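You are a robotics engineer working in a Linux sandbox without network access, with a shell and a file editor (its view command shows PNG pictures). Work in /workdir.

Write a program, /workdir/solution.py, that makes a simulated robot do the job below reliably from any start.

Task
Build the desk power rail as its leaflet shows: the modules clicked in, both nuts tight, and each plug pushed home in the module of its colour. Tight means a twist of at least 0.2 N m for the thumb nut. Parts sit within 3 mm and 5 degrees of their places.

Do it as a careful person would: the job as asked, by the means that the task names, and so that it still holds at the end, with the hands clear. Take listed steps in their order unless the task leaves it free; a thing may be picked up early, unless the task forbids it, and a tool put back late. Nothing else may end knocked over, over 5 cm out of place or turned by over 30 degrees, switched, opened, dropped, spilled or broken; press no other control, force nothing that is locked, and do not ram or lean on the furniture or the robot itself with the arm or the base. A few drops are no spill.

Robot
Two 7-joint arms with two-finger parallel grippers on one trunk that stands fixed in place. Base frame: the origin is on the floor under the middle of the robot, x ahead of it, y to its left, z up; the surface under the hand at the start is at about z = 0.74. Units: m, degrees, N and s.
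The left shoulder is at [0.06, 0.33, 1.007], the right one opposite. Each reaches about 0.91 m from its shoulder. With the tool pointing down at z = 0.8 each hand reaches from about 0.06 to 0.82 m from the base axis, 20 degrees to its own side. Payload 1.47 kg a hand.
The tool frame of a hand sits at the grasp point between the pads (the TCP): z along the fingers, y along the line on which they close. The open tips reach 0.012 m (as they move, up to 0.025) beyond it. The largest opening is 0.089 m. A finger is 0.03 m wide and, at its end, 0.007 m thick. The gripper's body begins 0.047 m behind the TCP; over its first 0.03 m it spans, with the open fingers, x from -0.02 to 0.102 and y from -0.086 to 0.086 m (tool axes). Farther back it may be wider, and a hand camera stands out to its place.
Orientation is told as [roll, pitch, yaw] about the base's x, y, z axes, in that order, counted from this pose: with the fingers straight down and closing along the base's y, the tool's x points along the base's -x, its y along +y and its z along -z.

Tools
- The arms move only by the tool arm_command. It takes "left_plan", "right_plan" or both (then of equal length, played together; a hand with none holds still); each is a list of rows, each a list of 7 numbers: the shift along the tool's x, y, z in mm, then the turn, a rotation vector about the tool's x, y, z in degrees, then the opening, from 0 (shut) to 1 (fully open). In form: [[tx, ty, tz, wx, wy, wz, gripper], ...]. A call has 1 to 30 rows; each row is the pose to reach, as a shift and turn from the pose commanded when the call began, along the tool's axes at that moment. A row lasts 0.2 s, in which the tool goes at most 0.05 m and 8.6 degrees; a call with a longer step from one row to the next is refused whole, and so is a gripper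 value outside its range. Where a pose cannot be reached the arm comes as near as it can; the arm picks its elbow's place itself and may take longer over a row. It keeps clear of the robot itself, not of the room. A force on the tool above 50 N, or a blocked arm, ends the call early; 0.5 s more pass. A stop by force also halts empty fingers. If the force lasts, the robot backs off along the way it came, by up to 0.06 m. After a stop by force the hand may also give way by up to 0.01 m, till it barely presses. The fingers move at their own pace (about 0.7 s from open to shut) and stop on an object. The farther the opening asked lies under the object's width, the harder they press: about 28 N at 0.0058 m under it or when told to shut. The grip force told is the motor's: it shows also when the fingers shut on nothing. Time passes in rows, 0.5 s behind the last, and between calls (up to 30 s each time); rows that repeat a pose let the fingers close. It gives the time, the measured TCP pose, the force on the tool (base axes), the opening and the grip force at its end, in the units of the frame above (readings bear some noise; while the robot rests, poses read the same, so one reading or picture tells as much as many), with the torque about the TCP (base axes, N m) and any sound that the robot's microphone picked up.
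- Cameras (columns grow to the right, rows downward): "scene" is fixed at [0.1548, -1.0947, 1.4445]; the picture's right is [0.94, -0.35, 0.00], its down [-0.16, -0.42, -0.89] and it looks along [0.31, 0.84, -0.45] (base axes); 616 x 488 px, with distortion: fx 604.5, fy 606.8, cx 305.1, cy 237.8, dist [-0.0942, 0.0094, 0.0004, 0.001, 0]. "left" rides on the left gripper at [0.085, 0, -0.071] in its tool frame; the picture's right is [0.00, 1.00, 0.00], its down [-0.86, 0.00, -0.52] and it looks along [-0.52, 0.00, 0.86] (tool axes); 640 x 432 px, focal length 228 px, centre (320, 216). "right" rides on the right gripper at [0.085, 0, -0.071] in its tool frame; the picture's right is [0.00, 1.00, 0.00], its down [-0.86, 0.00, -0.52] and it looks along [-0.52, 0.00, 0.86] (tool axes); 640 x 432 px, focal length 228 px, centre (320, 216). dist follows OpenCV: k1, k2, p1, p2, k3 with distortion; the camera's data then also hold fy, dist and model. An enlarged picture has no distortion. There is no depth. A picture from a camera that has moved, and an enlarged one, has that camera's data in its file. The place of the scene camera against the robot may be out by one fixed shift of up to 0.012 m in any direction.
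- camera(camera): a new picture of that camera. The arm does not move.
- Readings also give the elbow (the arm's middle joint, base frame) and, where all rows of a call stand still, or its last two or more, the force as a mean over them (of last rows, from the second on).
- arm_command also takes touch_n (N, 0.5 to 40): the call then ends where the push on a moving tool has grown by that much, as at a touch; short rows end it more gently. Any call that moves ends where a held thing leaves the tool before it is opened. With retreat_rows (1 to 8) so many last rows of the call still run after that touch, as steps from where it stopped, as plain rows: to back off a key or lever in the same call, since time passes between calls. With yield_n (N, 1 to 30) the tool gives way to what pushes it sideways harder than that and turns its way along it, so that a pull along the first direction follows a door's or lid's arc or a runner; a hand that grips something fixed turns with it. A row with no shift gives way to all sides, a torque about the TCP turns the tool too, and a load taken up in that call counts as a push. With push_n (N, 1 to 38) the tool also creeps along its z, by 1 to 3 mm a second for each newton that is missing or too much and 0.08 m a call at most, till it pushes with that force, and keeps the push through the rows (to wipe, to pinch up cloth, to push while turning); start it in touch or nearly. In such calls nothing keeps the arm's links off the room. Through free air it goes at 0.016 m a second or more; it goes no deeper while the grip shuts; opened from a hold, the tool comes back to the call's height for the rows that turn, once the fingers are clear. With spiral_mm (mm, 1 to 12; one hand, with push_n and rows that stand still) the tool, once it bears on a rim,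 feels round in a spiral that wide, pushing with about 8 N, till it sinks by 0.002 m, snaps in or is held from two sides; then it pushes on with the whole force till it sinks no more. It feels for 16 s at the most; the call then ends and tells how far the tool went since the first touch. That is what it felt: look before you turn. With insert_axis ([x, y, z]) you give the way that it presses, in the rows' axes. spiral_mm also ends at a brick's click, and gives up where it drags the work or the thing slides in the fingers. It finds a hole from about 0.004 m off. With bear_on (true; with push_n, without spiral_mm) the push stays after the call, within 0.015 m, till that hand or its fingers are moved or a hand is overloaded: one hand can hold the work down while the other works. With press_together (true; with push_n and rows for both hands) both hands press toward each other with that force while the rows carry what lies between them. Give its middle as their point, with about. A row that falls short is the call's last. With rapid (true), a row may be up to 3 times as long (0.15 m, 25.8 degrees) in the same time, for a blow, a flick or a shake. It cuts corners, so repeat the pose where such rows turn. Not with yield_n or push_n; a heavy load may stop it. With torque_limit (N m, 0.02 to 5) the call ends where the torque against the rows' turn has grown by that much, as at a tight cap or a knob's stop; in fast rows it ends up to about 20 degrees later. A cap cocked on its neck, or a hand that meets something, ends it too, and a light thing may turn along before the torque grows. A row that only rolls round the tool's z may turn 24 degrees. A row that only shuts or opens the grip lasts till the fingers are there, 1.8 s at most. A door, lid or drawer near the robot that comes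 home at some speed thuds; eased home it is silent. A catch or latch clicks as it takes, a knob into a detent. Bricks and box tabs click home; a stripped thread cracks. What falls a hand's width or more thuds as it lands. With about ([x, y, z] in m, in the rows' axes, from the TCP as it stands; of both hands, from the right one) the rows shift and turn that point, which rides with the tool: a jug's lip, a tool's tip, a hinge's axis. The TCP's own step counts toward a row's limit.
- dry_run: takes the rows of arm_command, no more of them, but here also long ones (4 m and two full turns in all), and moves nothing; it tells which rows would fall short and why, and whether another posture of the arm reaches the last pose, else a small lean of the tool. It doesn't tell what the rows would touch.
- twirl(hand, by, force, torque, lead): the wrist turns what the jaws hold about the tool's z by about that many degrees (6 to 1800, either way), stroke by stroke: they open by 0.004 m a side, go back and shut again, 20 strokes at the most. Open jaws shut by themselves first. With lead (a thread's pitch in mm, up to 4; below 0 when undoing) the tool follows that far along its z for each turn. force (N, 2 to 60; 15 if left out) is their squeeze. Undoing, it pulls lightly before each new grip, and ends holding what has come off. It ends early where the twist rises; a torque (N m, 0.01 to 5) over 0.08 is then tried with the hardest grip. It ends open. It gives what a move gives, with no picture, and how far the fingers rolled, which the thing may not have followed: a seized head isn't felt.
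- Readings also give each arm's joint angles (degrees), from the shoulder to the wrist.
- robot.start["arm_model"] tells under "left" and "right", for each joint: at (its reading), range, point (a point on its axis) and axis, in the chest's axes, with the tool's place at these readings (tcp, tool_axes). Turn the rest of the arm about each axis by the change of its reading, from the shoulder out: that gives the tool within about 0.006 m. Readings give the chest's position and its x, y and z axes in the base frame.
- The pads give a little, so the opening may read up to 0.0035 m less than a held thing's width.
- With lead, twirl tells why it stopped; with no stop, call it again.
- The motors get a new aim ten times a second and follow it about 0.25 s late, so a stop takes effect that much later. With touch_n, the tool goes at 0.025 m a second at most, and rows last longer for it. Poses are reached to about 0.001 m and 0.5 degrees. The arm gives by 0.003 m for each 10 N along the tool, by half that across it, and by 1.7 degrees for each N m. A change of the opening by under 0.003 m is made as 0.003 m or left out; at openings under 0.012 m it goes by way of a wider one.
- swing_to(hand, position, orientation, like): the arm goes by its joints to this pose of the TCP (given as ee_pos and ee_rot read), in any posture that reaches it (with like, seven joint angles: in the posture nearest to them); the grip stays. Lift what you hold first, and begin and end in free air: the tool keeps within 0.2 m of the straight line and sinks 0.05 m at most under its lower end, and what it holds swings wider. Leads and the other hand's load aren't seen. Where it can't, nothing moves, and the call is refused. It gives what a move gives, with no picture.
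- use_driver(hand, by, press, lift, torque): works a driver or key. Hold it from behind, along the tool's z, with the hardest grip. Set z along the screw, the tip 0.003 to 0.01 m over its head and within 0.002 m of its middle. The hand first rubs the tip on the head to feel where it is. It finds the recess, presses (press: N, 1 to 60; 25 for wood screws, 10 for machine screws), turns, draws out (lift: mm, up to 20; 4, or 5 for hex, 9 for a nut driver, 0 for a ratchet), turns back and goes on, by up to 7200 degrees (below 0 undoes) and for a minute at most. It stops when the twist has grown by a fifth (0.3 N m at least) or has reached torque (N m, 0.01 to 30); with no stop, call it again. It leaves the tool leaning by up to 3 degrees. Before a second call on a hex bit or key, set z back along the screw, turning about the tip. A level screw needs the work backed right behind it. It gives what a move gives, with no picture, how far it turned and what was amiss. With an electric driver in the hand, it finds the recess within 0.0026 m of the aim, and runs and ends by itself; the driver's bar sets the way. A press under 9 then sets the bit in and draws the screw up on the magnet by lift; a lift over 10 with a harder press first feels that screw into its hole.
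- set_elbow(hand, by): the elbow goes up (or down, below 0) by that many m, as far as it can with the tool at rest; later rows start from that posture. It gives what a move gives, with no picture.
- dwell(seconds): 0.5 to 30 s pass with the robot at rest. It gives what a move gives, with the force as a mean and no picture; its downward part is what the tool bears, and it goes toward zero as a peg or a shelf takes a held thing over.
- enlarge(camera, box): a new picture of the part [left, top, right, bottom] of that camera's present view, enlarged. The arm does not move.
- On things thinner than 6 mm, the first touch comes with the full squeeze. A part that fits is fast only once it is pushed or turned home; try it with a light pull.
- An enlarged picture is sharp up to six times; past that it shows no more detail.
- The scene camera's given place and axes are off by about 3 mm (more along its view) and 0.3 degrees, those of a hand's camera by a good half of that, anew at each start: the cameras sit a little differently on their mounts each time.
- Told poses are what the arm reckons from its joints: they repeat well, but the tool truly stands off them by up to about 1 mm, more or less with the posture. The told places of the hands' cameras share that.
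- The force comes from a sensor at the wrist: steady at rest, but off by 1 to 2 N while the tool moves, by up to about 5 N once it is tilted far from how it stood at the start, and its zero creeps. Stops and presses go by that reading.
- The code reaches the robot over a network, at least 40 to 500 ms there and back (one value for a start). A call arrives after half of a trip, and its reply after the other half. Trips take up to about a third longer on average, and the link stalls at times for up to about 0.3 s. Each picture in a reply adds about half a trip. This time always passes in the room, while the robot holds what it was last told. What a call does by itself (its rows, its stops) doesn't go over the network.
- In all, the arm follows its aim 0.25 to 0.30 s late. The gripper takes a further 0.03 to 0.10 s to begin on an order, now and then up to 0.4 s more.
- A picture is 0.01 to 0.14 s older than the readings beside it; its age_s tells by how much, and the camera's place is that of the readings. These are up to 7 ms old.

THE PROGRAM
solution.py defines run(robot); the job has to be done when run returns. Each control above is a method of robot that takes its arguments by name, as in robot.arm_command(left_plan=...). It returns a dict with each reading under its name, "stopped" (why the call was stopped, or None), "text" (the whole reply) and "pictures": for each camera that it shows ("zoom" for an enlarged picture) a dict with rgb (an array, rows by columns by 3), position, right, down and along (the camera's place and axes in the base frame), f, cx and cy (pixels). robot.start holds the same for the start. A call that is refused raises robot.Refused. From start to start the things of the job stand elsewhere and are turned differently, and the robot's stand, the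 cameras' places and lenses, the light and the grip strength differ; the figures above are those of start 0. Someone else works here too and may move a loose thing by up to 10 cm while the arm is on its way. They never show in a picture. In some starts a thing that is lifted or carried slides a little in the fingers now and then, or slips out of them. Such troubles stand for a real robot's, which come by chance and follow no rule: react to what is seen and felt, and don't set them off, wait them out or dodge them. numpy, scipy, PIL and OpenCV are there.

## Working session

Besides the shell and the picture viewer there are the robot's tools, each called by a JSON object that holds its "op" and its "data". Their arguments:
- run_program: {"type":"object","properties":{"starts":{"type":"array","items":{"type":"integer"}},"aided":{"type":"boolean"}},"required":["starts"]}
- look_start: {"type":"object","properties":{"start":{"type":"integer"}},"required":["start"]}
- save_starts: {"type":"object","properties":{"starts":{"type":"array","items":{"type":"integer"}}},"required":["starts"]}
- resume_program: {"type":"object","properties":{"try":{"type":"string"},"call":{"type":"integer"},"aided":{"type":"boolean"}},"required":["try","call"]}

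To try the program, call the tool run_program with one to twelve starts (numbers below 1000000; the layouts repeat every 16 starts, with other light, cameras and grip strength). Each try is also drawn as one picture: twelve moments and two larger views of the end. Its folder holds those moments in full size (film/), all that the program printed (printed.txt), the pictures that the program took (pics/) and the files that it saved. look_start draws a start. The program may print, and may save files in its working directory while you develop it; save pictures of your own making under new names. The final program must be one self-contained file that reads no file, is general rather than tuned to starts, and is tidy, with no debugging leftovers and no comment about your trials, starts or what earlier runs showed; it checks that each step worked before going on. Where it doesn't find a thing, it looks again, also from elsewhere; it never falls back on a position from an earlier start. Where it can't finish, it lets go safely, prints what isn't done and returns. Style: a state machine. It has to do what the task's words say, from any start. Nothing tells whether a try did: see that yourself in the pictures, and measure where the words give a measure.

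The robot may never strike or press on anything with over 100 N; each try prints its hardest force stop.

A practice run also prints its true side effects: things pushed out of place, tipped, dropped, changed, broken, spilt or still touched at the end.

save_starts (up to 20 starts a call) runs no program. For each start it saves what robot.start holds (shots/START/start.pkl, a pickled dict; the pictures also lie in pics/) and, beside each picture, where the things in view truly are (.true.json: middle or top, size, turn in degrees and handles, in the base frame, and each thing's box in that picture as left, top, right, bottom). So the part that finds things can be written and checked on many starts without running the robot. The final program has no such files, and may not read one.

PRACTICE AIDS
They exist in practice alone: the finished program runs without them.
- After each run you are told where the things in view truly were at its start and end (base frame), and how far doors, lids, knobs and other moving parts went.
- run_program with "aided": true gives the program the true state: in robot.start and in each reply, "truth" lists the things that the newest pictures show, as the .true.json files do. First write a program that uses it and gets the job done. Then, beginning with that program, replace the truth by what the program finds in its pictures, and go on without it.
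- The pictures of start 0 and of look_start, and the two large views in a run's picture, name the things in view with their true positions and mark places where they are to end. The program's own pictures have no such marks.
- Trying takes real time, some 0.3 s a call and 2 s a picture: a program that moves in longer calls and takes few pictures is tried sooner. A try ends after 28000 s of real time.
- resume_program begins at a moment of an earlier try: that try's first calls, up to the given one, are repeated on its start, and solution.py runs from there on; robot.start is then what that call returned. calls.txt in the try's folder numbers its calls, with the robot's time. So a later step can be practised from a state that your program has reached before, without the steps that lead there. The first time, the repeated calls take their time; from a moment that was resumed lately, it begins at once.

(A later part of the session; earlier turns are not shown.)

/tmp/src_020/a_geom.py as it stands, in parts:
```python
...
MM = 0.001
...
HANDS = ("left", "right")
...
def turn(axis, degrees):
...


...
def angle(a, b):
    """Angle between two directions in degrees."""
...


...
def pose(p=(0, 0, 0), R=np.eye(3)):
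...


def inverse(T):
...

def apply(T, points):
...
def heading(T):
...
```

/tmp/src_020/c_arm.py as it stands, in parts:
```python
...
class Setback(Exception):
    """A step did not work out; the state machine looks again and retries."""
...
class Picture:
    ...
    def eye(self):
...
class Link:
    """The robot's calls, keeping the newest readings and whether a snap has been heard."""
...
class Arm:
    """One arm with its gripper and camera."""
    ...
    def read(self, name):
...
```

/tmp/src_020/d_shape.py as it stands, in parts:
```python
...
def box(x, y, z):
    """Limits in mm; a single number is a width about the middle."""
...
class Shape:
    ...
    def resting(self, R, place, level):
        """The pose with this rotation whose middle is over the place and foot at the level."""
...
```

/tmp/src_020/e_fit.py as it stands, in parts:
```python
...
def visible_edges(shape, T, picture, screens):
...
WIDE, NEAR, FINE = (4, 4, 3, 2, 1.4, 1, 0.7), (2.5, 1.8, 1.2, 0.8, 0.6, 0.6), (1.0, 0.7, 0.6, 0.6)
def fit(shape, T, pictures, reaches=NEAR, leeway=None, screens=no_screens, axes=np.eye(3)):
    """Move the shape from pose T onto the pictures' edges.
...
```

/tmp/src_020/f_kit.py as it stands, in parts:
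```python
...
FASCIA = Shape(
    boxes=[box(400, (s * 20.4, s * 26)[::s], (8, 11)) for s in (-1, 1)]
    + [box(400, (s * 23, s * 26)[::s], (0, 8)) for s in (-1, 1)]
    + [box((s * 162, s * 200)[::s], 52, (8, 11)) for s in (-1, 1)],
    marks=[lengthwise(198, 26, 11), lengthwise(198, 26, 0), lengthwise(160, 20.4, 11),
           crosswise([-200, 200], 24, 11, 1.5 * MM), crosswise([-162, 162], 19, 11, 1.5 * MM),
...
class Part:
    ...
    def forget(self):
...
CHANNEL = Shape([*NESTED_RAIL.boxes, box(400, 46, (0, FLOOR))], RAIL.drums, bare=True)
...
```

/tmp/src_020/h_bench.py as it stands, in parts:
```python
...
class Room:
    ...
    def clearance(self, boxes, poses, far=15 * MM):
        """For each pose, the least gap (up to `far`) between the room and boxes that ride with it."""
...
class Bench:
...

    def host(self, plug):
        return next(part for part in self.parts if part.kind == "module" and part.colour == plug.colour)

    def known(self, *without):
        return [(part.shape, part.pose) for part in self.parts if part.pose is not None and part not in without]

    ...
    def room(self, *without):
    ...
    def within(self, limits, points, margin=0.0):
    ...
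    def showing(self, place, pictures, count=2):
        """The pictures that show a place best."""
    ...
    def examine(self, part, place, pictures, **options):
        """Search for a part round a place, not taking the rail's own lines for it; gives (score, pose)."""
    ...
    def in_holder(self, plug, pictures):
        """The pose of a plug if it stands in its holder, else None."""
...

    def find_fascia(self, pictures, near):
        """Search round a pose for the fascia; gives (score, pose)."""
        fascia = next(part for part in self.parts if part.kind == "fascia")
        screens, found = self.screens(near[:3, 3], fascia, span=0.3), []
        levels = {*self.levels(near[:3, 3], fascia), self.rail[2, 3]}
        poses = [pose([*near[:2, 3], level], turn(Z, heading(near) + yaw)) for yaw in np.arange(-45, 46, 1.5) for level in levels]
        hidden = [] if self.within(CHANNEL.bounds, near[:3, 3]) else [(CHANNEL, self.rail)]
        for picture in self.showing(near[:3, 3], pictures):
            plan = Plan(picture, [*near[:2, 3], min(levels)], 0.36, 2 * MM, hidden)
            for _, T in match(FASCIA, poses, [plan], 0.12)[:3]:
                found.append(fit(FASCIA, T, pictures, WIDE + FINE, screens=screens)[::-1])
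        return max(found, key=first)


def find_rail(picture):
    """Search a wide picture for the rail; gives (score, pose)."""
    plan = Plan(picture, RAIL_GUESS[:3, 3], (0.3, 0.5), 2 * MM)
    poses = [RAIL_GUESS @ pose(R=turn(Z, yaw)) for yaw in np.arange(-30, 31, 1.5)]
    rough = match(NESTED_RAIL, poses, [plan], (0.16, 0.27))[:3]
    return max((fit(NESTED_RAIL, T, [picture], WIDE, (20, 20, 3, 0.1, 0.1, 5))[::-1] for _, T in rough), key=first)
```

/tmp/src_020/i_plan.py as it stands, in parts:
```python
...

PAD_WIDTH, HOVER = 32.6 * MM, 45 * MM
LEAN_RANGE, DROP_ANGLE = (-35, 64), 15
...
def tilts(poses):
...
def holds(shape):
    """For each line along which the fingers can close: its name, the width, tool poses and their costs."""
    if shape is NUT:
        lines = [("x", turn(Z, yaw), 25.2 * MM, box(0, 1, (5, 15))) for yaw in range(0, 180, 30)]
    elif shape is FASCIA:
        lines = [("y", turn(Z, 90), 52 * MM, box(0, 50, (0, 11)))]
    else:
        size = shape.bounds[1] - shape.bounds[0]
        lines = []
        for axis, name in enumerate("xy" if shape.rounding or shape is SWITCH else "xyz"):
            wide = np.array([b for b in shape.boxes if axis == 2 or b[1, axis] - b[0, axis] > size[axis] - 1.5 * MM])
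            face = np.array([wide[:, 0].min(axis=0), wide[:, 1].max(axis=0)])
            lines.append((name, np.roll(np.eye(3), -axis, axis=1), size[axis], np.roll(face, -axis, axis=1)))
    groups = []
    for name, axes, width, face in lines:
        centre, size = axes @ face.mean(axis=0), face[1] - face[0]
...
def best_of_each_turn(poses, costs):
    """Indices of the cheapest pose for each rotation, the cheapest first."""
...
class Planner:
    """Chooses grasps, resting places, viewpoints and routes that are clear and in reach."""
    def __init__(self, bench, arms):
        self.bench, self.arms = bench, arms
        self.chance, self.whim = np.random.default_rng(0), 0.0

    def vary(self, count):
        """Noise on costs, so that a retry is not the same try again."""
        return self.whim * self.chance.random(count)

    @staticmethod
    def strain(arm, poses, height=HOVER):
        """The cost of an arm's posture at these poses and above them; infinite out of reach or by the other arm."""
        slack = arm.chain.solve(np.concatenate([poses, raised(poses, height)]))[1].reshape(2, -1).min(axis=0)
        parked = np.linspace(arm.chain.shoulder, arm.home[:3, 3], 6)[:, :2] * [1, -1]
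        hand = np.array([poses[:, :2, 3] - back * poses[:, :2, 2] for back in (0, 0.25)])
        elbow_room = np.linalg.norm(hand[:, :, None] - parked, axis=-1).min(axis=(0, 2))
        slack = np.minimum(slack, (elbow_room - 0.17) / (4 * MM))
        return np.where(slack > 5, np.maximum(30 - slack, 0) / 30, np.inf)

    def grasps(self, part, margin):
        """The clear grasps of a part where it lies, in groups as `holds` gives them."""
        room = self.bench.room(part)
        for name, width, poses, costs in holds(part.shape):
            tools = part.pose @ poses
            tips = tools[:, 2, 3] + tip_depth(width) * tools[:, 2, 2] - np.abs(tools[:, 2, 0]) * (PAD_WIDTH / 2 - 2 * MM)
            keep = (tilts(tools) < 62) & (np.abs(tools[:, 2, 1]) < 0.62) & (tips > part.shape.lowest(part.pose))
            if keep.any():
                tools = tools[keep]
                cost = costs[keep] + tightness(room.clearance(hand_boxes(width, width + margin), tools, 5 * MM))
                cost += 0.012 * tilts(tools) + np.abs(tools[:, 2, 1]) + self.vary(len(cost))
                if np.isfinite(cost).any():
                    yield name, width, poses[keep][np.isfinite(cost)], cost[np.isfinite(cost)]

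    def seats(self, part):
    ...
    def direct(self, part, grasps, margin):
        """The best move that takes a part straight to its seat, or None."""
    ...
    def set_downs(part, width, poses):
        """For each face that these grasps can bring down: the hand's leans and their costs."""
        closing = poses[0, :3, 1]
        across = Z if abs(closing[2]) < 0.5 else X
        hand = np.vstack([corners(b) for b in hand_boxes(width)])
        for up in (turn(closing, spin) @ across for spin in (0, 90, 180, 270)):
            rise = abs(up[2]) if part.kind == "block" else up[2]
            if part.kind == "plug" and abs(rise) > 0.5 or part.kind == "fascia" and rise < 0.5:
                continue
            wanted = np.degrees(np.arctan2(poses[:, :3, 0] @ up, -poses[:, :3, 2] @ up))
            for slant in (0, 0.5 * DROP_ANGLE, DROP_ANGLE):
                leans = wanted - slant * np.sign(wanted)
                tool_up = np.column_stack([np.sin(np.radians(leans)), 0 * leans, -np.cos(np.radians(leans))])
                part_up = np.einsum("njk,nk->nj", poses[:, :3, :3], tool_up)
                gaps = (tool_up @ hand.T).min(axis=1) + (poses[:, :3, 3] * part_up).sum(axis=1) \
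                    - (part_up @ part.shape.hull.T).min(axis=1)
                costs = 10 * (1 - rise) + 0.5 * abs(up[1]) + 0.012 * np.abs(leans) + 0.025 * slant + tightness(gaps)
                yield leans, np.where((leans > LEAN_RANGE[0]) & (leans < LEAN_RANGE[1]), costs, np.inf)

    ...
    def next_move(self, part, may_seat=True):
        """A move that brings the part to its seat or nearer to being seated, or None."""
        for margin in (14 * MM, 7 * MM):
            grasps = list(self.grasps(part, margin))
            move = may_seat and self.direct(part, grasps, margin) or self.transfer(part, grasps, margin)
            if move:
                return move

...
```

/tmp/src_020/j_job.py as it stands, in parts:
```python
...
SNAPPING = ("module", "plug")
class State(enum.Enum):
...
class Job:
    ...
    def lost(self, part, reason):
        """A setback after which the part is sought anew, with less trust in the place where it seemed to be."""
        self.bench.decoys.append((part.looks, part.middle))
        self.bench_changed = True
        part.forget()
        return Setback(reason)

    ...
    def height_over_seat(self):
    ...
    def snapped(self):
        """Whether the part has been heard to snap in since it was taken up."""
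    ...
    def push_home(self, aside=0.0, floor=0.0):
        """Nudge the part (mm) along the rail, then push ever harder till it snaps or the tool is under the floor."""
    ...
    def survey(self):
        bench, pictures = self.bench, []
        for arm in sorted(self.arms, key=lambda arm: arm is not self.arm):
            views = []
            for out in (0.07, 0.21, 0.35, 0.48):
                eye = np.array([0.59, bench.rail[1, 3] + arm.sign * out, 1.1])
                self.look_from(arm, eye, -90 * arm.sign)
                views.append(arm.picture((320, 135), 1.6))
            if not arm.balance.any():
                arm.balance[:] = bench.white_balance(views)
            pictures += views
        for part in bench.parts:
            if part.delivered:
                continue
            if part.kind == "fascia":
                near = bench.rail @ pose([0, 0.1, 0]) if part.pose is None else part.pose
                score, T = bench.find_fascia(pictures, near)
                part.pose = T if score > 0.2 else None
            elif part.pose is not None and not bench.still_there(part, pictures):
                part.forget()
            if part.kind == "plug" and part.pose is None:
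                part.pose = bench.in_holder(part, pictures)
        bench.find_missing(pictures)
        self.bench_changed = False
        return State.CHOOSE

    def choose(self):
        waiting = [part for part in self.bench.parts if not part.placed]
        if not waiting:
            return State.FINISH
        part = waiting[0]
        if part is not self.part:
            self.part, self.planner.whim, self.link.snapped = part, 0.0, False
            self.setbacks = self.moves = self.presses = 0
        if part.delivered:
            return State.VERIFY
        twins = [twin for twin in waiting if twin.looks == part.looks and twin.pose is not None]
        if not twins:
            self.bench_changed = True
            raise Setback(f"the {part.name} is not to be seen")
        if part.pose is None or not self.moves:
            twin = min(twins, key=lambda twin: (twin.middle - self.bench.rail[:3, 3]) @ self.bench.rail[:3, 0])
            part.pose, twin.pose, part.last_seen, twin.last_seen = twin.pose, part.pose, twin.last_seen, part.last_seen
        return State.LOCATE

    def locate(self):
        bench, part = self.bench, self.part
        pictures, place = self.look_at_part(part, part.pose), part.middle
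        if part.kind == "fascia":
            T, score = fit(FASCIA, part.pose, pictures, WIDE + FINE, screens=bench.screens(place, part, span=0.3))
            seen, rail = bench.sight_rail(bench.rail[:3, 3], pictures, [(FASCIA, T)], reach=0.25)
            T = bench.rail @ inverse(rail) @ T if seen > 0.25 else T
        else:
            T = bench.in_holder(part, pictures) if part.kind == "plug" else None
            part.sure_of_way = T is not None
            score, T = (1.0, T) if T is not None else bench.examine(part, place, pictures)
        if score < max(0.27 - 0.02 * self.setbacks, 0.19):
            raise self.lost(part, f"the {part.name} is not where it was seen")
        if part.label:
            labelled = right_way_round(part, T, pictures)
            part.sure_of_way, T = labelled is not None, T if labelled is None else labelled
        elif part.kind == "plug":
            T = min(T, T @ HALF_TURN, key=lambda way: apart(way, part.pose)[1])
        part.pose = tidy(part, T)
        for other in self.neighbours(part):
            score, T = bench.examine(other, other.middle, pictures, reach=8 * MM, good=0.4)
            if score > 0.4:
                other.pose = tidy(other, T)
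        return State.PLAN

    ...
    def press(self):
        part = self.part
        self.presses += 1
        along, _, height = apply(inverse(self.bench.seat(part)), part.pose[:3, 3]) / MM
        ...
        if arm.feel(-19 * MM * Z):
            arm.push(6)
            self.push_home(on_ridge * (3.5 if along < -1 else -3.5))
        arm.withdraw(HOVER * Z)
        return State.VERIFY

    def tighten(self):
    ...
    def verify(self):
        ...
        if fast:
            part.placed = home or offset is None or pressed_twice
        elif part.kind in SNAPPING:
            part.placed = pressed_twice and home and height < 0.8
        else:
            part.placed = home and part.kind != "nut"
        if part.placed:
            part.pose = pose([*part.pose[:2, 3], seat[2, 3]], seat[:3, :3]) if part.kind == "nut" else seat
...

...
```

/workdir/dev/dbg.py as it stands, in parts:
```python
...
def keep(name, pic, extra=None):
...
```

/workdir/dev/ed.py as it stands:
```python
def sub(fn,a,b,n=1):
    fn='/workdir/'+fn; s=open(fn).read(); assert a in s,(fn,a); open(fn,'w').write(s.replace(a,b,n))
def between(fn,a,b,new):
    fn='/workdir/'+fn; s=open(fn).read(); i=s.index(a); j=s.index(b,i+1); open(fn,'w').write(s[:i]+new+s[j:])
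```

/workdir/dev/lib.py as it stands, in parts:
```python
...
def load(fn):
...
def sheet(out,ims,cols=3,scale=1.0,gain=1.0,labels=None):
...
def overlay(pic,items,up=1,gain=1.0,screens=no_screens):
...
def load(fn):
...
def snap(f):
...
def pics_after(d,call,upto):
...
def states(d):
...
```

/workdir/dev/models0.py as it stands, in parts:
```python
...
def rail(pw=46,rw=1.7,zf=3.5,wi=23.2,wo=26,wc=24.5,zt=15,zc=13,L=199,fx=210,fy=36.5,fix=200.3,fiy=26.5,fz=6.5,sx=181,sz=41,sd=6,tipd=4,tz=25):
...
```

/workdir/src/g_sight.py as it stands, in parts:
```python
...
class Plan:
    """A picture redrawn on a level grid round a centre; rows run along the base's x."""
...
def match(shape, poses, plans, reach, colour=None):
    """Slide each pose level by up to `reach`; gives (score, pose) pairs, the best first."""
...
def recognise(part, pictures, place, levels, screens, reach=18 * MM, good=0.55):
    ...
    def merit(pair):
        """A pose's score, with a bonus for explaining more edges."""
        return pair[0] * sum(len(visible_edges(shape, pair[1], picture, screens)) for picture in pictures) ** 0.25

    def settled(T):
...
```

```bash
cd /workdir && cat > /tmp/e2.py <<'E'
exec(open('/workdir/dev/ed.py').read())
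sub('src/g_sight.py','''        """A pose's score, with a bonus for explaining more edges."""
        return pair[0] * sum(len(visible_edges(shape, pair[1], picture, screens)) for picture in pictures) ** 0.25
''','''        """A pose's score, with a bonus for explaining more edges, such as those of a plug's pin."""
        edges = sum(len(visible_edges(shape, pair[1], picture, screens)) for picture in pictures)
        return pair[0] * edges ** (0.5 if part.kind == "plug" else 0.25)
''')
sub('src/j_job.py','''        else:
            T = bench.in_holder(part, pictures) if part.kind == "plug" else None
            part.sure_of_way = T is not None
            score, T = (1.0, T) if T is not None else bench.examine(part, place, pictures)
''','''        elif part.kind == "plug":
            T = bench.in_holder(part, pictures)
            part.sure_of_way = T is not None
            score, T = (1.0, T) if T is not None else bench.examine(part, place, pictures, reach=32 * MM)
        else:
            score, T = bench.examine(part, place, pictures)
''')
sub('src/j_job.py','''        elif part.kind == "plug":
            self.push_home(floor=home - 2 * MM)
''','''        elif part.kind == "plug":
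            on_pin = self.height_over_seat() > 2.5
            self.push_home(floor=home - 2 * MM)
            if not on_pin and not self.snapped():
                raise Setback(f"the {part.name} is not held as it seemed to be")
''')
sub('src/j_job.py','''        elif part.kind in SNAPPING:
            part.placed = pressed_twice and home and height < 0.8
        else:
            part.placed = home and part.kind != "nut"
''','''        elif part.kind == "module":
            part.placed = pressed_twice and home and height < 0.8
        else:
            part.placed = home and part.kind in ("block", "fascia")
''')
sub('src/j_job.py','''            self.push_home(on_ridge * (3.5 if along < -1 else -3.5))
''','''            self.push_home(on_ridge * (3.5 if along < -1 else -3.5))
        elif not part.fast:
            raise self.lost(part, f"the {part.name} is not under the fingers")
''')
sub('src/j_job.py','''        self.bench_changed = True
        part.forget()
        return Setback(reason)''','''        self.bench_changed, part.delivered, self.presses = True, False, 0
        part.forget()
        return Setback(reason)''')
sub('src/j_job.py','''            return State.FINISH
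        self.move = self.planner.next_move(''','''            return State.FINISH
        self.planner.whim = max(self.planner.whim, min(0.2 * (self.moves - 3), 1.2))
        self.move = self.planner.next_move(''')
sub('src/i_plan.py','''        if keep.any():
            costs = costs[keep] + 1.5 * self.strain(arm, tools[keep])
            if np.isfinite(costs.min()):
                return goals[keep][costs.argmin()]
''','''        if keep.any():
            costs[keep] += 1.5 * self.strain(arm, tools[keep])
            best = [i for i in best_of_each_turn(goals, costs) if np.isfinite(costs[i])]
            if part.kind == "plug":
                best.sort(key=lambda i: costs[i] + 0.05 * self.lean_to_seat(part, goals[i]))
            return goals[best[0]] if best else None
''')
sub('src/i_plan.py','''    @staticmethod
    def set_downs(''','''    def lean_to_seat(self, part, T):
        """How far the hand would lean to seat a part that it took up in this pose; 180 degrees if it could not."""
        actual, part.pose = part.pose, T
        move = self.direct(part, self.grasps(part, MARGINS[0]), MARGINS[0])
        part.pose = actual
        return tilts(move.goal @ move.hold) if move else 180

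    @staticmethod
    def set_downs(''')
sub('src/i_plan.py','for margin in (14 * MM, 7 * MM):','for margin in MARGINS:')
sub('src/i_plan.py','PAD_WIDTH, HOVER = 32.6 * MM, 45 * MM','PAD_WIDTH, HOVER, MARGINS = 32.6 * MM, 45 * MM, (14 * MM, 7 * MM)')
E
python3 /tmp/e2.py; grep -n "sure_of_way" src/*.py
cat > dev/t63.py <<'E'
# plan offline from a PLAN snapshot and follow the transfers: t63.py RUN@CALL ...
exec(open('/workdir/dev/lib.py').read())
def planner(d,b):
    class R: start=pickle.load(open('/workdir/shots/%d/start.pkl'%(int(d.split('start')[1].strip('/'))%16),'rb'))
    link=Link(R); return Planner(b,[Arm(link,s) for s in HANDS])
def follow(P,part,n=5):
    for k in range(n):
        t0=time.time(); m=P.next_move(part)
        if m is None: print('  none %.1fs'%(time.time()-t0)); break
        print('  ',m.arm.side,'final' if m.final else 'transfer','w%.0f'%(m.width/MM),'lean %.0f>%.0f'%(tilts(part.pose@m.hold),tilts(m.goal@m.hold)),(m.goal[:3,3]/MM).round(),'z',m.goal[:3,2].round(2),'hold',(m.hold[:3,3]/MM).round(1),'%.1fs'%(time.time()-t0),flush=True)
        if m.final: break
        part.pose=m.goal
if __name__=='__main__' and 't63' in sys.argv[0]:
  for arg in sys.argv[1:]:
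    r,a=arg.split('@'); d='/workdir/runs/%s/'%r
    a=min(x[2] for x in states(d) if x[0]=='PLAN' and x[2]>=int(a))
    s,b=snap(d+'s%04d_PLAN.pkl'%a); part=b.parts[s['part']]; print(r,a,part.name)
    follow(planner(d,b),part)
E
export OMP_NUM_THREADS=1 OPENBLAS_NUM_THREADS=1; python3 dev/t63.py 020_start60@828 020_start60@844 020_start49@783 020_start57@787 > /tmp/o1 & python3 dev/t63.py 020_start50@854 020_start50@870 015_start62@885 015_start62@1007; wait; cat /tmp/o1
```

```text
src/f_kit.py:74:        self.sure_of_way = self.delivered = self.fast = self.placed = False
src/j_job.py:182:        if self.part.kind == "plug" and not self.part.sure_of_way:
src/j_job.py:283:            part.sure_of_way = T is not None
src/j_job.py:291:            part.sure_of_way, T = labelled is not None, T if labelled is None else labelled
src/j_job.py:314:        self.move = self.planner.next_move(self.part, self.part.sure_of_way or not self.part.label)
src/j_job.py:445:        if part.kind == "plug" and pressed_twice and not part.sure_of_way:
020_start50 859 network tester
   right transfer w15 lean 0>0 [392. -85. 746.] z [-1.  0. -0.] hold [-22.4   0.   14.5] 3.4s
   left final w15 lean 60>30 [528. -89. 790.] z [-0. -0.  1.] hold [-23.3   0.   33.9] 0.2s
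020_start50 875 network tester
   right transfer w15 lean 0>0 [392. -85. 746.] z [-1.  0. -0.] hold [-22.4   0.   14.5] 3.3s
   left final w15 lean 60>30 [528. -89. 790.] z [-0. -0.  1.] hold [-23.3   0.   33.9] 0.2s
015_start62 890 video stick
   right transfer w26 lean 53>0 [ 399. -143.  745.] z [-0.87  0.5   0.  ] hold [22.3  0.  15. ] 4.7s
   right final w26 lean 60>30 [ 530. -135.  790.] z [-0. -0.  1.] hold [21.7  0.  43.9] 0.2s
015_start62 1015 video stick
   right final w26 lean 57>30 [ 530. -135.  790.] z [-0. -0.  1.] hold [-23.3   0.   39.6] 0.7s
020_start60 833 usb stick
   left transfer w9 lean 11>0 [379. -44. 748.] z [ 0.5   0.87 -0.  ] hold [ 0.  22.3 13.6] 4.7s
   right final w9 lean 60>30 [529. -44. 791.] z [-0.  0.  1.] hold [ 0.  23.2 32.9] 0.3s
020_start60 849 usb stick
   right transfer w9 lean 0>0 [379. -29. 748.] z [ 0.5  -0.87 -0.  ] hold [ 0.  20.8 13.6] 4.3s
   right final w9 lean 60>30 [529. -44. 791.] z [-0.  0.  1.] hold [ 0.  23.2 32.9] 0.3s
020_start49 788 usb stick
   right transfer w18 lean 0>0 [ 394. -135.  745.] z [-1.  0. -0.] hold [-24.    0.   13.6] 2.1s
   left final w18 lean 60>30 [ 531. -143.  791.] z [-0. -0.  1.] hold [-23.3   0.   33. ] 0.1s
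020_start57 792 usb stick
   right final w18 lean 29>30 [530. -91. 792.] z [ 0. -0.  1.] hold [-21.8   0.   33.9] 1.1s
```

```bash
cd /workdir && cat > /tmp/e3.py <<'E'
exec(open('/workdir/dev/ed.py').read())
between('src/h_bench.py','    def find_fascia(','def find_rail(','''    def find_fascia(self, fascia, pictures, near):
        """Search round a pose for the fascia, which may lean on the rail; gives (score, pose)."""
        place, found = near[:3, 3], []
        screens, levels = self.screens(place, fascia, span=0.3), {*self.levels(place, fascia), self.rail[2, 3]}
        hidden = [] if self.within(CHANNEL.bounds, place) else [(CHANNEL, self.rail)]
        for picture in self.showing(place, pictures):
            plan = Plan(picture, [*place[:2], min(levels)], 0.36, 2 * MM, hidden)
            for roll in (0, -20, 20, -40, 40) if self.parts[0].placed else (0,):
                poses = [FASCIA.resting(turn(Z, heading(near) + yaw) @ turn(X, roll), place, level)
                         for yaw in np.arange(-45, 46, 1.5) for level in levels]
                for _, T in match(FASCIA, poses, [plan], 0.12)[:3]:
                    found.append(fit(FASCIA, T, pictures, WIDE + FINE, screens=screens)[::-1])
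        return max(found, key=first)


''')
sub('src/j_job.py','bench.find_fascia(pictures, near)','bench.find_fascia(part, pictures, near)')
sub('src/i_plan.py','''        lines = [("y", turn(Z, 90), 52 * MM, box(0, 50, (0, 11)))]
''','''        lines = [("y", turn(Z, 90), 52 * MM, box(0, 50, (0, 11)))]
        lines += [("one bar", turn(Z, 90), 5.6 * MM, box((y, y), 50, (0, 11))) for y in (-23.2, 23.2)]
''')
between('src/h_bench.py','    def host(','    def known(','')
E
python3 /tmp/e3.py; grep -n "find_fascia\|\.host" src/*.py dev/*.py
cat > dev/t64.py <<'E'
# dropped fascia: survey, locate and plan offline
exec(open('/workdir/dev/t63.py').read())
for arg in sys.argv[1:]:
    r,a=arg.split('@'); a=int(a); d='/workdir/runs/%s/'%r; S=states(d)
    i=[k for k,x in enumerate(S) if x[0]=='SURVEY' and x[2]==a][0]
    s,b=snap(d+'s%04d_SURVEY.pkl'%a); part=[p for p in b.parts if p.kind=='fascia'][0]
    pics=[load(f) for f in pics_after(d,a,S[i][3])]; t0=time.time()
    print(r,'dropped at',(apply(inverse(b.rail),part.middle)/MM).round())
    sc,T=b.find_fascia(part,pics,part.pose); print(' survey %.2f'%sc,(apply(T,FASCIA.middle)/MM).round(1),'tilt %.1f'%angle(T[:3,2],Z),'%.0fs'%(time.time()-t0))
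    j=[x for x in S[i:] if x[0]=='LOCATE'][0]; lp=[load(f) for f in pics_after(d,j[2],j[3])]
    print(' truth',[(t['centre'],t['tilt']) for p in pics+lp for t in p.extra or [] if 'fascia' in t['name']][:1])
    part.pose=T; scr=b.screens(part.middle,part,span=0.3)
    T,sc=fit(FASCIA,T,lp,WIDE+FINE,screens=scr); print(' locate %.2f'%sc,(apply(T,FASCIA.middle)/MM).round(1),'tilt %.1f'%angle(T[:3,2],Z))
    sheet('fas_'+r,[overlay(p,[(FASCIA,T)],screens=scr) for p in lp],cols=4,scale=0.6)
    part.pose=T; follow(planner(d,b),part)
E
export OMP_NUM_THREADS=1 OPENBLAS_NUM_THREADS=1; python3 dev/t64.py 020_start53@626 > /tmp/o1 & python3 dev/t64.py 020_start61@570; wait; cat /tmp/o1; grep -l "SETBACK.*fascia" runs/0[12]*/log.txt | xargs grep -H "SETBACK.*fascia" | sort | uniq -c
```

```text
src/h_bench.py:243:    def find_fascia(self, fascia, pictures, near):
src/j_job.py:245:                score, T = bench.find_fascia(part, pictures, near)
dev/t13.py:14:    t0=time.time(); [setattr(p,"pose",b.in_holder(p,sv)) for p in b.parts if p.kind=="plug"]; s,F=b.find_fascia(sv,b.rail@pose([0,0.1,0])); b.parts[12].pose=F; print('   fascia %.2f'%s,F[:3,3].round(4),round(heading(F),1),'%.1fs'%(time.time()-t0))
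dev/t49.py:15:        if p.kind=='fascia': p.pose=b.find_fascia(pics,b.rail@pose([0,0.1,0]))[1]
dev/t51.py:22:            p=load(f); load_=p.tool@inverse(hold); host=b.host(part)
020_start61 dropped at [ 0. 10. 67.]
 survey 0.51 [550.  -46.1 763.9] tilt 13.3 8s
 truth [([0.551, -0.034, 0.788], 45)]
 locate 0.40 [550.6 -46.7 762.2] tilt 8.1
  none 4.4s
020_start53 dropped at [-0. 52. 53.]
 survey 0.38 [588.2 116.3 768.9] tilt 24.6 8s
 truth [([0.587, 0.116, 0.768], 9)]
 locate 0.26 [588.2 116.8 771. ] tilt 30.4
   left transfer w6 lean 32>10 [326.  16. 740.] z [-0. -0.  1.] hold [ -4.6 -23.2  31.7] 1.9s
   left final w52 lean 0>0 [531. 115. 777.] z [-0. -0.  1.] hold [ 0.   0.  25.2] 0.4s
      1 runs/020_start48/log.txt:  !!SETBACK ALIGN fascia INJECTED DROP
      1 runs/020_start49/log.txt:  !!SETBACK ALIGN fascia INJECTED DROP
      1 runs/020_start53/log.txt:  !!SETBACK ALIGN fascia INJECTED DROP
      9 runs/020_start53/log.txt:  !!SETBACK PLAN fascia there is no room to grasp the fascia
      1 runs/020_start61/log.txt:  !!SETBACK ALIGN fascia INJECTED DROP
      9 runs/020_start61/log.txt:  !!SETBACK PLAN fascia there is no room to grasp the fascia
```

```bash
cd /workdir && sed -i 's/b.find_fascia(pics,/b.find_fascia(p,pics,/' dev/t49.py && cat > dev/t65.py <<'E'
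exec(open('/workdir/dev/t63.py').read())
ims=[]
for arg in sys.argv[1:]:
    r,a=arg.split('@'); a=int(a); d='/workdir/runs/%s/'%r; S=states(d)
    i=[k for k,x in enumerate(S) if x[0]=='SURVEY' and x[2]==a][0]
    s,b=snap(d+'s%04d_SURVEY.pkl'%a); part=[p for p in b.parts if p.kind=='fascia'][0]
    pics=[load(f) for f in pics_after(d,a,S[i][3])]
    j=[x for x in S[i:] if x[0]=='LOCATE'][0]; lp=[load(f) for f in pics_after(d,j[2],j[3])]
    t=[t for p in pics+lp for t in p.extra or [] if 'fascia' in t['name']][0]; print(t['centre'],t['tilt'],[p.eye.round(2) for p in lp])
    scr=b.screens(part.middle,part,span=0.3); room=b.room(part)
    for name,P in (('survey',pics),('locate',lp)):
      best=(0,None)
      for roll in (-60,-45,-30,-20,-9,0,9,20):
        R=turn(Z,-90)@turn(X,roll); T=pose(t['centre']-R@FASCIA.middle,R)
        T,sc=fit(FASCIA,T,P,WIDE+FINE,screens=scr); n=sum(len(visible_edges(FASCIA,T,p,scr)) for p in P)
        print(' ',name,roll,'%.2f'%sc,n,(apply(T,FASCIA.middle)/MM).round(1),'tilt %.1f'%angle(T[:3,2],Z),'clear %.1f'%(room.clearance(FASCIA.solids,[T])[0]/MM))
        best=max(best,(sc,T),key=first)
    ims+=[overlay(p,[(FASCIA,best[1])],screens=scr) for p in lp[:2]]
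sheet('show',ims,cols=2,scale=1)
E
export OMP_NUM_THREADS=1 OPENBLAS_NUM_THREADS=1; python3 dev/t65.py 020_start53@626 020_start61@570
```

```text
[0.587, 0.116, 0.768] 9 [array([0.59, 0.36, 0.97]), array([0.59, 0.2 , 0.97]), array([ 0.59, -0.12,  0.97]), array([0.59, 0.04, 0.97])]
  survey -60 0.16 977 [585.1 116.9 767.1] tilt 63.4 clear -19.0
  survey -45 0.31 1237 [585.3 116.4 767. ] tilt 38.7 clear -12.0
  survey -30 0.36 1501 [587.7 116.9 765.6] tilt 27.2 clear -11.1
  survey -20 0.56 1495 [587.  116.7 768. ] tilt 8.4 clear -1.7
  survey -9 0.56 1495 [587.  116.7 768. ] tilt 8.4 clear -1.7
  survey 0 0.56 1495 [587.  116.7 767.9] tilt 8.4 clear -1.8
  survey 9 0.56 1495 [587.  116.7 768. ] tilt 8.4 clear -1.7
  survey 20 0.44 1222 [587.7 115.5 763.5] tilt 3.9 clear -6.9
  locate -60 0.17 661 [585.1 116.4 771.3] tilt 67.3 clear -14.3
  locate -45 0.36 695 [585.9 115.8 764.2] tilt 37.9 clear -14.8
  locate -30 0.26 972 [588.2 116.9 770.9] tilt 30.4 clear -5.5
  locate -20 0.57 910 [586.9 116.2 766.5] tilt 9.0 clear -2.1
  locate -9 0.57 910 [586.9 116.2 766.5] tilt 9.0 clear -2.1
  locate 0 0.57 910 [586.9 116.2 766.5] tilt 9.0 clear -2.1
  locate 9 0.57 910 [586.9 116.2 766.5] tilt 9.0 clear -2.1
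  locate 20 0.57 910 [586.9 116.2 766.5] tilt 9.0 clear -2.1
[0.551, -0.034, 0.788] 45 [array([0.55, 0.19, 0.97]), array([0.55, 0.03, 0.97]), array([ 0.55, -0.29,  0.96]), array([ 0.55, -0.12,  0.96])]
  survey -60 0.39 1444 [550.2 -34.3 786.1] tilt 60.3 clear -5.1
  survey -45 0.61 1433 [551.7 -34.2 787.7] tilt 45.8 clear 0.3
  survey -30 0.45 1428 [549.3 -34.5 787.8] tilt 33.0 clear -2.7
  survey -20 0.31 1358 [552.3 -34.5 787.6] tilt 20.1 clear -4.8
  survey -9 0.29 1343 [549.7 -34.4 787.1] tilt 1.1 clear -10.5
  survey 0 0.41 1004 [550.7 -34.4 783. ] tilt 11.9 clear -14.1
  survey 9 0.47 935 [550.5 -34.4 779.4] tilt 11.6 clear -14.6
  survey 20 0.42 991 [550.7 -34.3 782.3] tilt 11.8 clear -14.3
  locate -60 0.28 907 [551.9 -34.4 785.2] tilt 56.6 clear -8.0
  locate -45 0.64 900 [551.5 -34.9 787.8] tilt 45.1 clear 0.2
  locate -30 0.26 904 [550.5 -34.7 788.1] tilt 37.6 clear -3.4
  locate -20 0.35 803 [551.4 -33.4 785.5] tilt 19.9 clear -5.8
  locate -9 0.23 492 [552.6 -35.  780. ] tilt 3.6 clear -13.8
  locate 0 0.23 487 [552.6 -34.9 780.7] tilt 2.3 clear -13.5
  locate 9 0.19 585 [549.4 -34.2 781.8] tilt 8.8 clear -11.5
  locate 20 0.21 482 [549.3 -34.7 782.4] tilt 5.0 clear -14.0
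```

View /workdir/view/show.png

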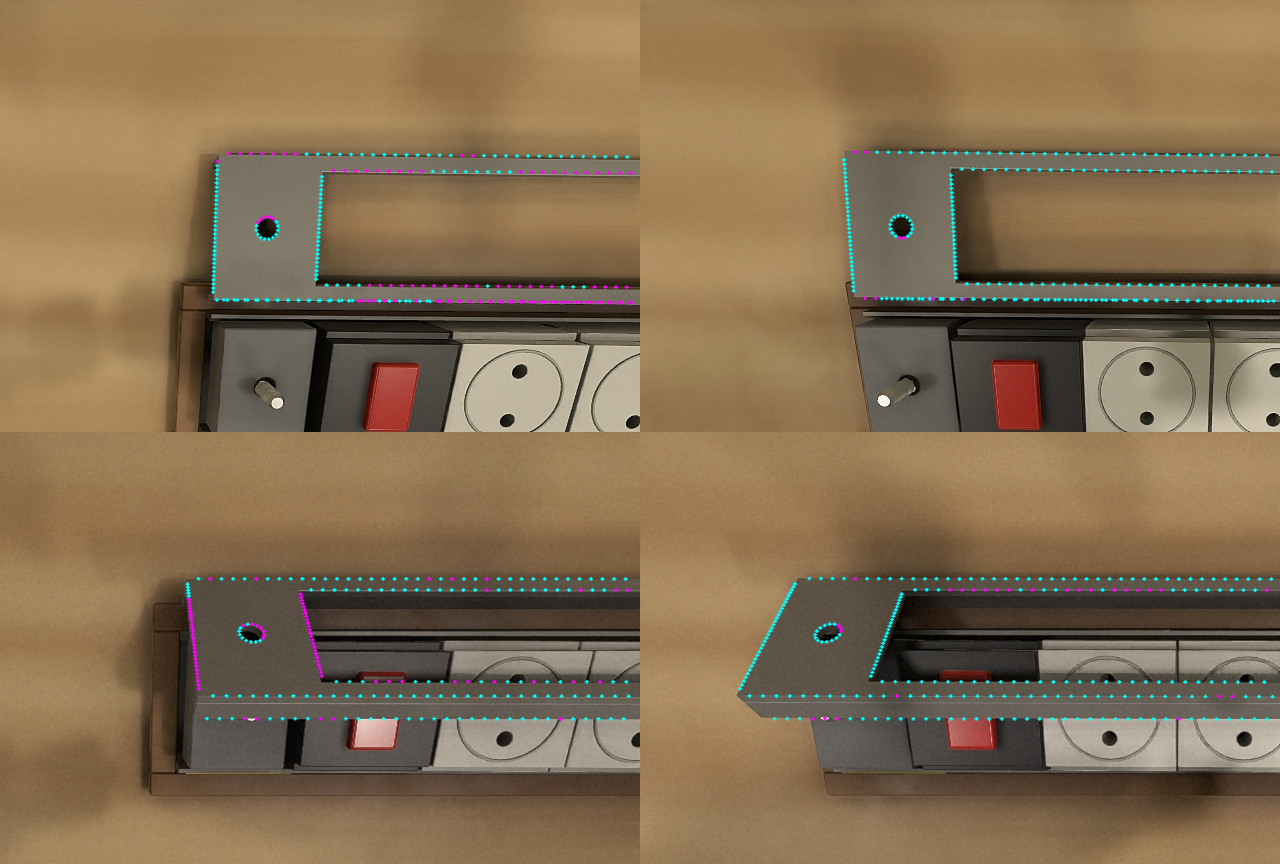

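```bash
cd /workdir && cat > /tmp/e4.py <<'E'
exec(open('/workdir/dev/ed.py').read())
between('src/h_bench.py','    def find_fascia(','def find_rail(','''    def leanings(self, fascia, T):
        """Poses to either side of T in which the fascia would come to rest on or against the rail."""
        room, flat = self.room(fascia), turn(Z, heading(T))
        foot = np.append(apply(T, FASCIA.middle)[:2], self.rail[2, 3])
        heights, rolls = np.array(list(itertools.product(np.arange(6, 56, 2) * MM, range(-48, 49, 6)))).T
        poses = np.array([pose(foot + height * Z, flat @ turn(X, roll)) for height, roll in zip(heights, rolls)])
        for aside in np.arange(-30, 31, 3) * MM:
            moved = pose(aside * flat[:, 1]) @ poses @ pose(-FASCIA.middle)
            gaps = room.clearance(FASCIA.solids, moved, 3 * MM)
            yield moved[np.argmin(np.where(gaps > -1 * MM, heights - gaps, np.inf))]

    def find_fascia(self, fascia, pictures, near):
        """Search round a pose for the fascia; gives (score, pose)."""
        place = near[:3, 3]
        screens, levels = self.screens(place, fascia, span=0.3), {*self.levels(place, fascia), self.rail[2, 3]}

        def fitted(T):
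            return fit(FASCIA, T, pictures, WIDE + FINE, screens=screens)[::-1]

        poses = [pose([*place[:2], level], turn(Z, heading(near) + yaw)) for yaw in np.arange(-45, 46, 1.5) for level in levels]
        hidden = [] if self.within(CHANNEL.bounds, place) else [(CHANNEL, self.rail)]
        plans = [Plan(picture, [*place[:2], min(levels)], 0.36, 2 * MM, hidden) for picture in self.showing(place, pictures)]
        found = [fitted(T) for plan in plans for _, T in match(FASCIA, poses, [plan], 0.12)[:3]]
        if self.parts[0].placed:
            found += map(fitted, self.leanings(fascia, max(found, key=first)[1]))
        return max(found, key=first)


''')
E
python3 /tmp/e4.py; export OMP_NUM_THREADS=1 OPENBLAS_NUM_THREADS=1; grep "^SURVEY fascia" runs/020*/log.txt; python3 dev/t64.py 020_start53@626 > /tmp/o1 & python3 dev/t64.py 020_start61@570; wait; cat /tmp/o1
```

```text
runs/020_start48/log.txt:SURVEY fascia  call 658 t1349 real 1502
runs/020_start49/log.txt:SURVEY fascia  call 512 t1121 real 1250
runs/020_start53/log.txt:SURVEY fascia  call 626 t1258 real 1362
runs/020_start61/log.txt:SURVEY fascia  call 570 t1165 real 1290
020_start61 dropped at [ 0. 10. 67.]
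 survey 0.51 [550.  -46.1 763.9] tilt 13.3 6s
 truth [([0.551, -0.034, 0.788], 45)]
 locate 0.40 [550.6 -46.7 762.2] tilt 8.1
  none 4.4s
020_start53 dropped at [-0. 52. 53.]
 survey 0.56 [587.  116.7 768. ] tilt 8.4 6s
 truth [([0.587, 0.116, 0.768], 9)]
 locate 0.57 [586.9 116.2 766.5] tilt 9.0
   left transfer w6 lean 9>0 [326.  66. 740.] z [0. 0. 1.] hold [ 0.  23.2 30.6] 1.8s
   left final w52 lean 0>0 [531. 115. 777.] z [-0. -0.  1.] hold [ 0.   0.  25.2] 0.4s
```

```bash
cd /workdir && cat > /tmp/e5.py <<'E'
exec(open('/workdir/dev/ed.py').read())
sub('src/h_bench.py','''        if self.parts[0].placed:
            found += map(fitted, self.leanings(fascia, max(found, key=first)[1]))
''','''        for rough in (near, max(found, key=first)[1]) if self.parts[0].placed else ():
            found += map(fitted, self.leanings(fascia, rough))
''')
E
python3 /tmp/e5.py; export OMP_NUM_THREADS=1 OPENBLAS_NUM_THREADS=1; python3 dev/t64.py 020_start53@626 020_start48@658 > /tmp/o1 2>&1 & python3 dev/t64.py 020_start61@570 020_start49@512; wait; cat /tmp/o1
```

```text
020_start61 dropped at [ 0. 10. 67.]
 survey 0.61 [551.7 -34.2 787.7] tilt 45.8 10s
 truth [([0.551, -0.034, 0.788], 45)]
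 locate 0.64 [551.5 -34.9 787.8] tilt 45.1
  none 0.6s
020_start49 dropped at [ 0. 87. 54.]
 survey 0.62 [617.8 -85.7 763.2] tilt 0.3 10s
 truth [([0.617, -0.085, 0.763], 0)]
 locate 0.53 [617.5 -84.9 763.4] tilt 1.1
   right final w52 lean 1>0 [531. -85. 777.] z [-0. -0.  1.] hold [ 0.   0.  26.7] 0.5s
020_start53 dropped at [-0. 52. 53.]
 survey 0.56 [587.  116.7 768. ] tilt 8.4 10s
 truth [([0.587, 0.116, 0.768], 9)]
 locate 0.57 [586.9 116.2 766.5] tilt 9.0
   left transfer w6 lean 9>0 [326.  66. 740.] z [0. 0. 1.] hold [ 0.  23.2 30.6] 1.6s
   left final w52 lean 0>0 [531. 115. 777.] z [-0. -0.  1.] hold [ 0.   0.  25.2] 0.4s
020_start48 dropped at [ 0. 93. 39.]
 survey 0.59 [624.8  67.1 764.5] tilt 0.7 10s
 truth [([0.625, 0.065, 0.763], 0)]
 locate 0.44 [625.   65.7 761.6] tilt 1.1
   left final w52 lean 1>0 [530.  65. 777.] z [-0.  0.  1.] hold [ 0.   0.  28.2] 0.5s
```

```bash
cd /workdir && sed -i 's/(np.abs(tools\[:, 2, 1\]) < 0.62)/(np.abs(tools[:, 2, 1]) < 0.78)/' src/i_plan.py && export OMP_NUM_THREADS=1 OPENBLAS_NUM_THREADS=1; python3 dev/t64.py 020_start61@570; cat src/a_geom.py; cat dev/wrap.py
```

```text
020_start61 dropped at [ 0. 10. 67.]
 survey 0.61 [551.7 -34.2 787.7] tilt 45.8 10s
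 truth [([0.551, -0.034, 0.788], 45)]
 locate 0.64 [551.5 -34.9 787.8] tilt 45.1
   right transfer w6 lean 55>28 [326. -36. 766.] z [-0.07  0.11  0.99] hold [ 17.  -23.2  29.8] 2.8s
   right final w52 lean 8>0 [531. -35. 777.] z [-0.  0.  1.] hold [ 0.   0.  22.2] 1.4s
import collections
import contextlib
import enum
import functools
import itertools
import operator

import cv2
import numpy as np
from scipy.optimize import linear_sum_assignment
from scipy.spatial.transform import Rotation

MM = 0.001
X, Y, Z = np.eye(3)
HANDS = ("left", "right")
FINGERS_DOWN = np.diag([-1.0, 1.0, -1.0])
HALF_TURN = np.diag([-1.0, -1.0, 1.0, 1.0])
first = operator.itemgetter(0)


# ---------------------------------------------------------------- geometry

def unit(v):
    v = np.asarray(v, float)
    return v / np.linalg.norm(v, axis=-1, keepdims=True)


def turn(axis, degrees):
    return Rotation.from_rotvec(unit(axis) * degrees, degrees=True).as_matrix()


def rotvec(R):
    """Rotation vector in degrees."""
    return Rotation.from_matrix(R).as_rotvec(degrees=True)


def angle(a, b):
    """Angle between two directions in degrees."""
    return np.degrees(np.arccos(np.clip(unit(a) @ unit(b), -1, 1)))


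def align(a, b):
    """The least rotation that takes direction a to direction b."""
    axis = np.cross(a, b)
    if np.linalg.norm(axis) < 1e-9:
        return np.eye(3) if np.dot(a, b) > 0 else turn(np.cross(a, [0.6, 0.8, 0.01]), 180)
    return turn(axis, angle(a, b))


def pose(p=(0, 0, 0), R=np.eye(3)):
    T = np.eye(4)
    T[:3, :3], T[:3, 3] = R, p
    return T


def inverse(T):
    return pose(-T[:3, :3].T @ T[:3, 3], T[:3, :3].T)


def apply(T, points):
    return np.asarray(points) @ T[:3, :3].T + T[:3, 3]


def shifted(T, by):
    return pose(T[:3, 3] + by, T[:3, :3])


def apart(A, B):
    """Distance and angle between two poses."""
    return (np.linalg.norm(A[:3, 3] - B[:3, 3]),
            np.linalg.norm(rotvec(A[:3, :3].T @ B[:3, :3])))


def blend(A, B, share):
    """The pose that lies this share of the way from A to B."""
    R = Rotation.from_rotvec(share * rotvec(B[:3, :3] @ A[:3, :3].T), degrees=True).as_matrix()
    return pose(A[:3, 3] + share * (B - A)[:3, 3], R @ A[:3, :3])


def heading(T):
    return np.degrees(np.arctan2(T[1, 0], T[0, 0]))


def hand_down(yaw, lean=0.0):
    """Fingers down, leaning by `lean` so that the camera's side rises."""
    return turn(Z, yaw) @ FINGERS_DOWN @ turn(Y, lean)


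def way_out(tool):
    """The direction nearest to straight up in which the fingers slide off a part."""
    return unit(Z - tool[2, 1] * tool[:3, 1])


# ---- development logging
import pickle, time, traceback, os
_LOG = open('log.txt', 'w')
_S = dict(calls=0, job=None, truth={}, t0=time.time())
np.set_printoptions(precision=1, suppress=True, linewidth=250)
def say(*a): print(*a, file=_LOG, flush=True)
def _notes(reply):
    return [l[:150] for l in reply['text'].split('\n') if l and not l.startswith(('left_', 'right_', 'time', 'chest')) and 'joints allow' not in l]
def _p(T): return '%s r%s' % (T[:3, 3] / MM, rotvec(T[:3, :3]))
_call = Link.__call__
def _logged(self, name, **k):
    _S['calls'] += 1
    r = _call(self, name, **k)
    job = _S['job']
    for t in r.get('truth', []): _S['truth'].setdefault(t['name'], {}); _S['last'] = r['truth']
    if name in ('camera', 'enlarge'): return r
    side = k.get('hand') or ('left' if 'left_plan' in k else 'right')
    g = lambda n: r[f'{side}_{n}']
    opts = {a: (np.round(b, 2).tolist() if not isinstance(b, str) else b) for a, b in k.items() if not a.endswith('_plan') and a not in ('hand', 'like', 'position', 'orientation', 'insert_axis')}
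    n = [x.replace('; the commanded pose', '|').split('|')[0] for x in _notes(r)]
    say('    #%d t%.0f %s %s%s %s' % (_S['calls'], r['time'], side[0], name[:3], len(k.get(side + '_plan', [])), opts or ''), np.array(g('ee_pos')) / MM, g('ee_rot'), 'F', g('contact_force'), 'gap %.1f' % (g('finger_gap') / MM), 'J', np.round(g('joint angles')).astype(int).tolist(), n or '')
    return r
Link.__call__ = _logged
_wrap = Arm.wrap
def _keep(self, shot):
    p = _wrap(self, shot); p.name = 'p%04d' % _S['calls']
    pickle.dump(dict(f=p.f, cx=p.centre[0], cy=p.centre[1], camera=p.camera, tool=p.tool, gap=p.gap, balance=self.balance, extra=_S.pop('last', None),
                     png=cv2.imencode('.png', p.rgb[:, :, ::-1])[1].tobytes()), open(p.name + '.pkl', 'wb'))
    say('    #%d picture' % _S['calls'])
    return p
Arm.wrap = _keep
def _snapshot(job, state):
    b = job.bench; ix = lambda p: None if p is None else b.parts.index(p)
    return dict(state=state.name, rail=b.rail, parts=[{k: v for k, v in vars(p).items() if k not in ('shape', 'looks')} for p in b.parts],
                arms=[{k: (v if k != 'told_mounts' else v[-20:]) for k, v in vars(a).items() if k not in ('link', 'chain')} for a in job.arms], arm=job.arms.index(job.arm), part=ix(job.part),
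                move=None if job.move is None else (ix(job.move.part), job.arms.index(job.move.arm), *job.move[2:]), whim=job.planner.whim,
                job={k: v for k, v in vars(job).items() if k not in ('link', 'bench', 'arms', 'planner', 'arm', 'part', 'move')}, calls=_S['calls'])
def _restore(job, s):
    b = job.bench; b.rail = s['rail']
    for p, d in zip(b.parts, s['parts']): vars(p).update(d)
    for a, d in zip(job.arms, s['arms']): vars(a).update(d)
    job.arm = job.arms[s['arm']]; job.part = None if s['part'] is None else b.parts[s['part']]
    job.move = None if s['move'] is None else Move(b.parts[s['move'][0]], job.arms[s['move'][1]], *s['move'][2:])
    job.planner.whim = s['whim']; vars(job).update(s['job']); _S['calls'] = s['calls']
    return State[s['state']]
def _state(state):
    f = getattr(Job, state.name.lower())
    def g(self):
        say('%s %s  call %d t%.0f real %.0f' % (state.name, self.part.name if self.part else '', _S['calls'], self.link.readings['time'], time.time() - _S['t0']))
        pickle.dump(_snapshot(self, state), open('s%04d_%s.pkl' % (_S['calls'], state.name), 'wb'))
        try: r = f(self)
        except Setback as e:
            say('  !!SETBACK', state.name, self.part.name if self.part else '', e); raise
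        if state is State.PLAN and self.move:
            m = self.move; say('  move', m.part.name, m.arm.side, 'final' if m.final else 'transfer', 'w%.0f' % (m.width / MM), 'lean %.0f>%.0f' % (tilts(m.part.pose @ m.hold), tilts(m.goal @ m.hold)), 'goal', _p(m.goal))
        if state is State.LOCATE: say('  located', self.part.middle / MM, 'tilt %.0f' % angle(self.part.pose[:3, 2], Z), 'head %.0f' % heading(self.part.pose), self.part.sure_of_way)
        if state is State.FIND_RAIL: say('  rail', _p(self.bench.rail))
        if state is State.SURVEY: say('  survey', [(p.name[:10], None if p.pose is None else np.round(p.middle / MM).astype(int).tolist()) for p in self.bench.parts if not p.placed])
        return r
    setattr(Job, state.name.lower(), g)
for _s in State:
    if _s is not State.DONE: _state(_s)
def _trace(owner, name, fmt):
    f = getattr(owner, name) if owner else globals()[name]
    def g(*a, **k):
        r = f(*a, **k); say('  ' + name, fmt(r, *a, **k)); return r
    setattr(owner, name, g) if owner else globals().__setitem__(name, g)
_trace(None, 'held_pose', lambda r, part, hold, pic: '%.2f shift(tool) %s' % (r[0], _p(inverse(pic.tool) @ r[1] @ hold)))
_trace(None, 'pose_under_hand', lambda r, part, pic, scr: '%.2f moved %s' % (r[0], (apply(r[1], part.shape.middle) - part.middle) / MM))
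_trace(None, 'find_rail', lambda r, pic: '%.2f %s' % (r[0], _p(r[1])))
_trace(Bench, 'sight_rail', lambda r, b, place, *a, **k: '%.2f off %s r%s' % (r[0], (apply(r[1] @ inverse(b.rail), place) - place) / MM, rotvec((inverse(b.rail) @ r[1])[:3, :3])))
_trace(Bench, 'offset_from_seat', lambda r, *a: 'None' if r is None else _p(r))
_trace(Bench, 'examine', lambda r, b, part, *a, **k: '%s %.2f %s tilt %.0f' % (part.name, r[0], apply(r[1], part.shape.middle) / MM, angle(r[1][:3, 2], Z)))
_trace(Job, 'height_over_seat', lambda r, j: '%.1f' % r)
_trace(Arm, 'calibrate', lambda r, a: '%s %s' % (r, _p(inverse(NOMINAL_MOUNT) @ a.mount)))
_fit = fit
def fit(*a, **k):
    r = _fit(*a, **k)
    import sys
    who = sys._getframe(1).f_code.co_name
    if who in ('pick', 'locate', 'find_rail'): say('  fit', who, '%.2f' % r[1], 'moved', (apply(r[0], a[0].middle) - apply(a[1], a[0].middle)) / MM, '%.1f deg' % apart(r[0], a[1])[1])
    return r
RESUME = None
def run(robot):
    job = _S['job'] = Job(robot) if RESUME is None else None
    try:
        if RESUME is None: job.run()
        else:
            import base64
            s, first_readings = pickle.loads(base64.b64decode(RESUME))
            robot.start.update({k: v for k, v in first_readings.items() if k not in robot.start})
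            job = _S['job'] = Job(robot); job.run(_restore(job, s))
    except Exception:
        say(traceback.format_exc()); raise
    say('END', job.trouble, [p.name for p in job.bench.parts if not p.placed])
```

```bash
cd /workdir && python3 - <<'E'
exec(open('/workdir/dev/ed.py').read())
sub('src/i_plan.py','for slant in (0, 0.5 * DROP_ANGLE, DROP_ANGLE):','for slant in (0,) if part.kind == "fascia" else (0, 0.5 * DROP_ANGLE, DROP_ANGLE):')
E
export OMP_NUM_THREADS=1 OPENBLAS_NUM_THREADS=1; (timeout 560 python3 dev/t31.py '01[1-5]' 0/4 > /tmp/o1 2>&1 &  timeout 560 python3 dev/t31.py '01[1-5]' 1/4 > /tmp/o2 2>&1; wait); cat /tmp/o1 /tmp/o2 | grep -v "^ok" ; python3 dev/build.py dev/x_drop.py
```

```text
128 bad 0.0 odd 11.0 score pct [0.33 0.48 0.55 0.62 0.66] time 0.6 2.8
129 bad 0.0 odd 13.0 score pct [0.4  0.48 0.55 0.61 0.68] time 0.7 2.9
```

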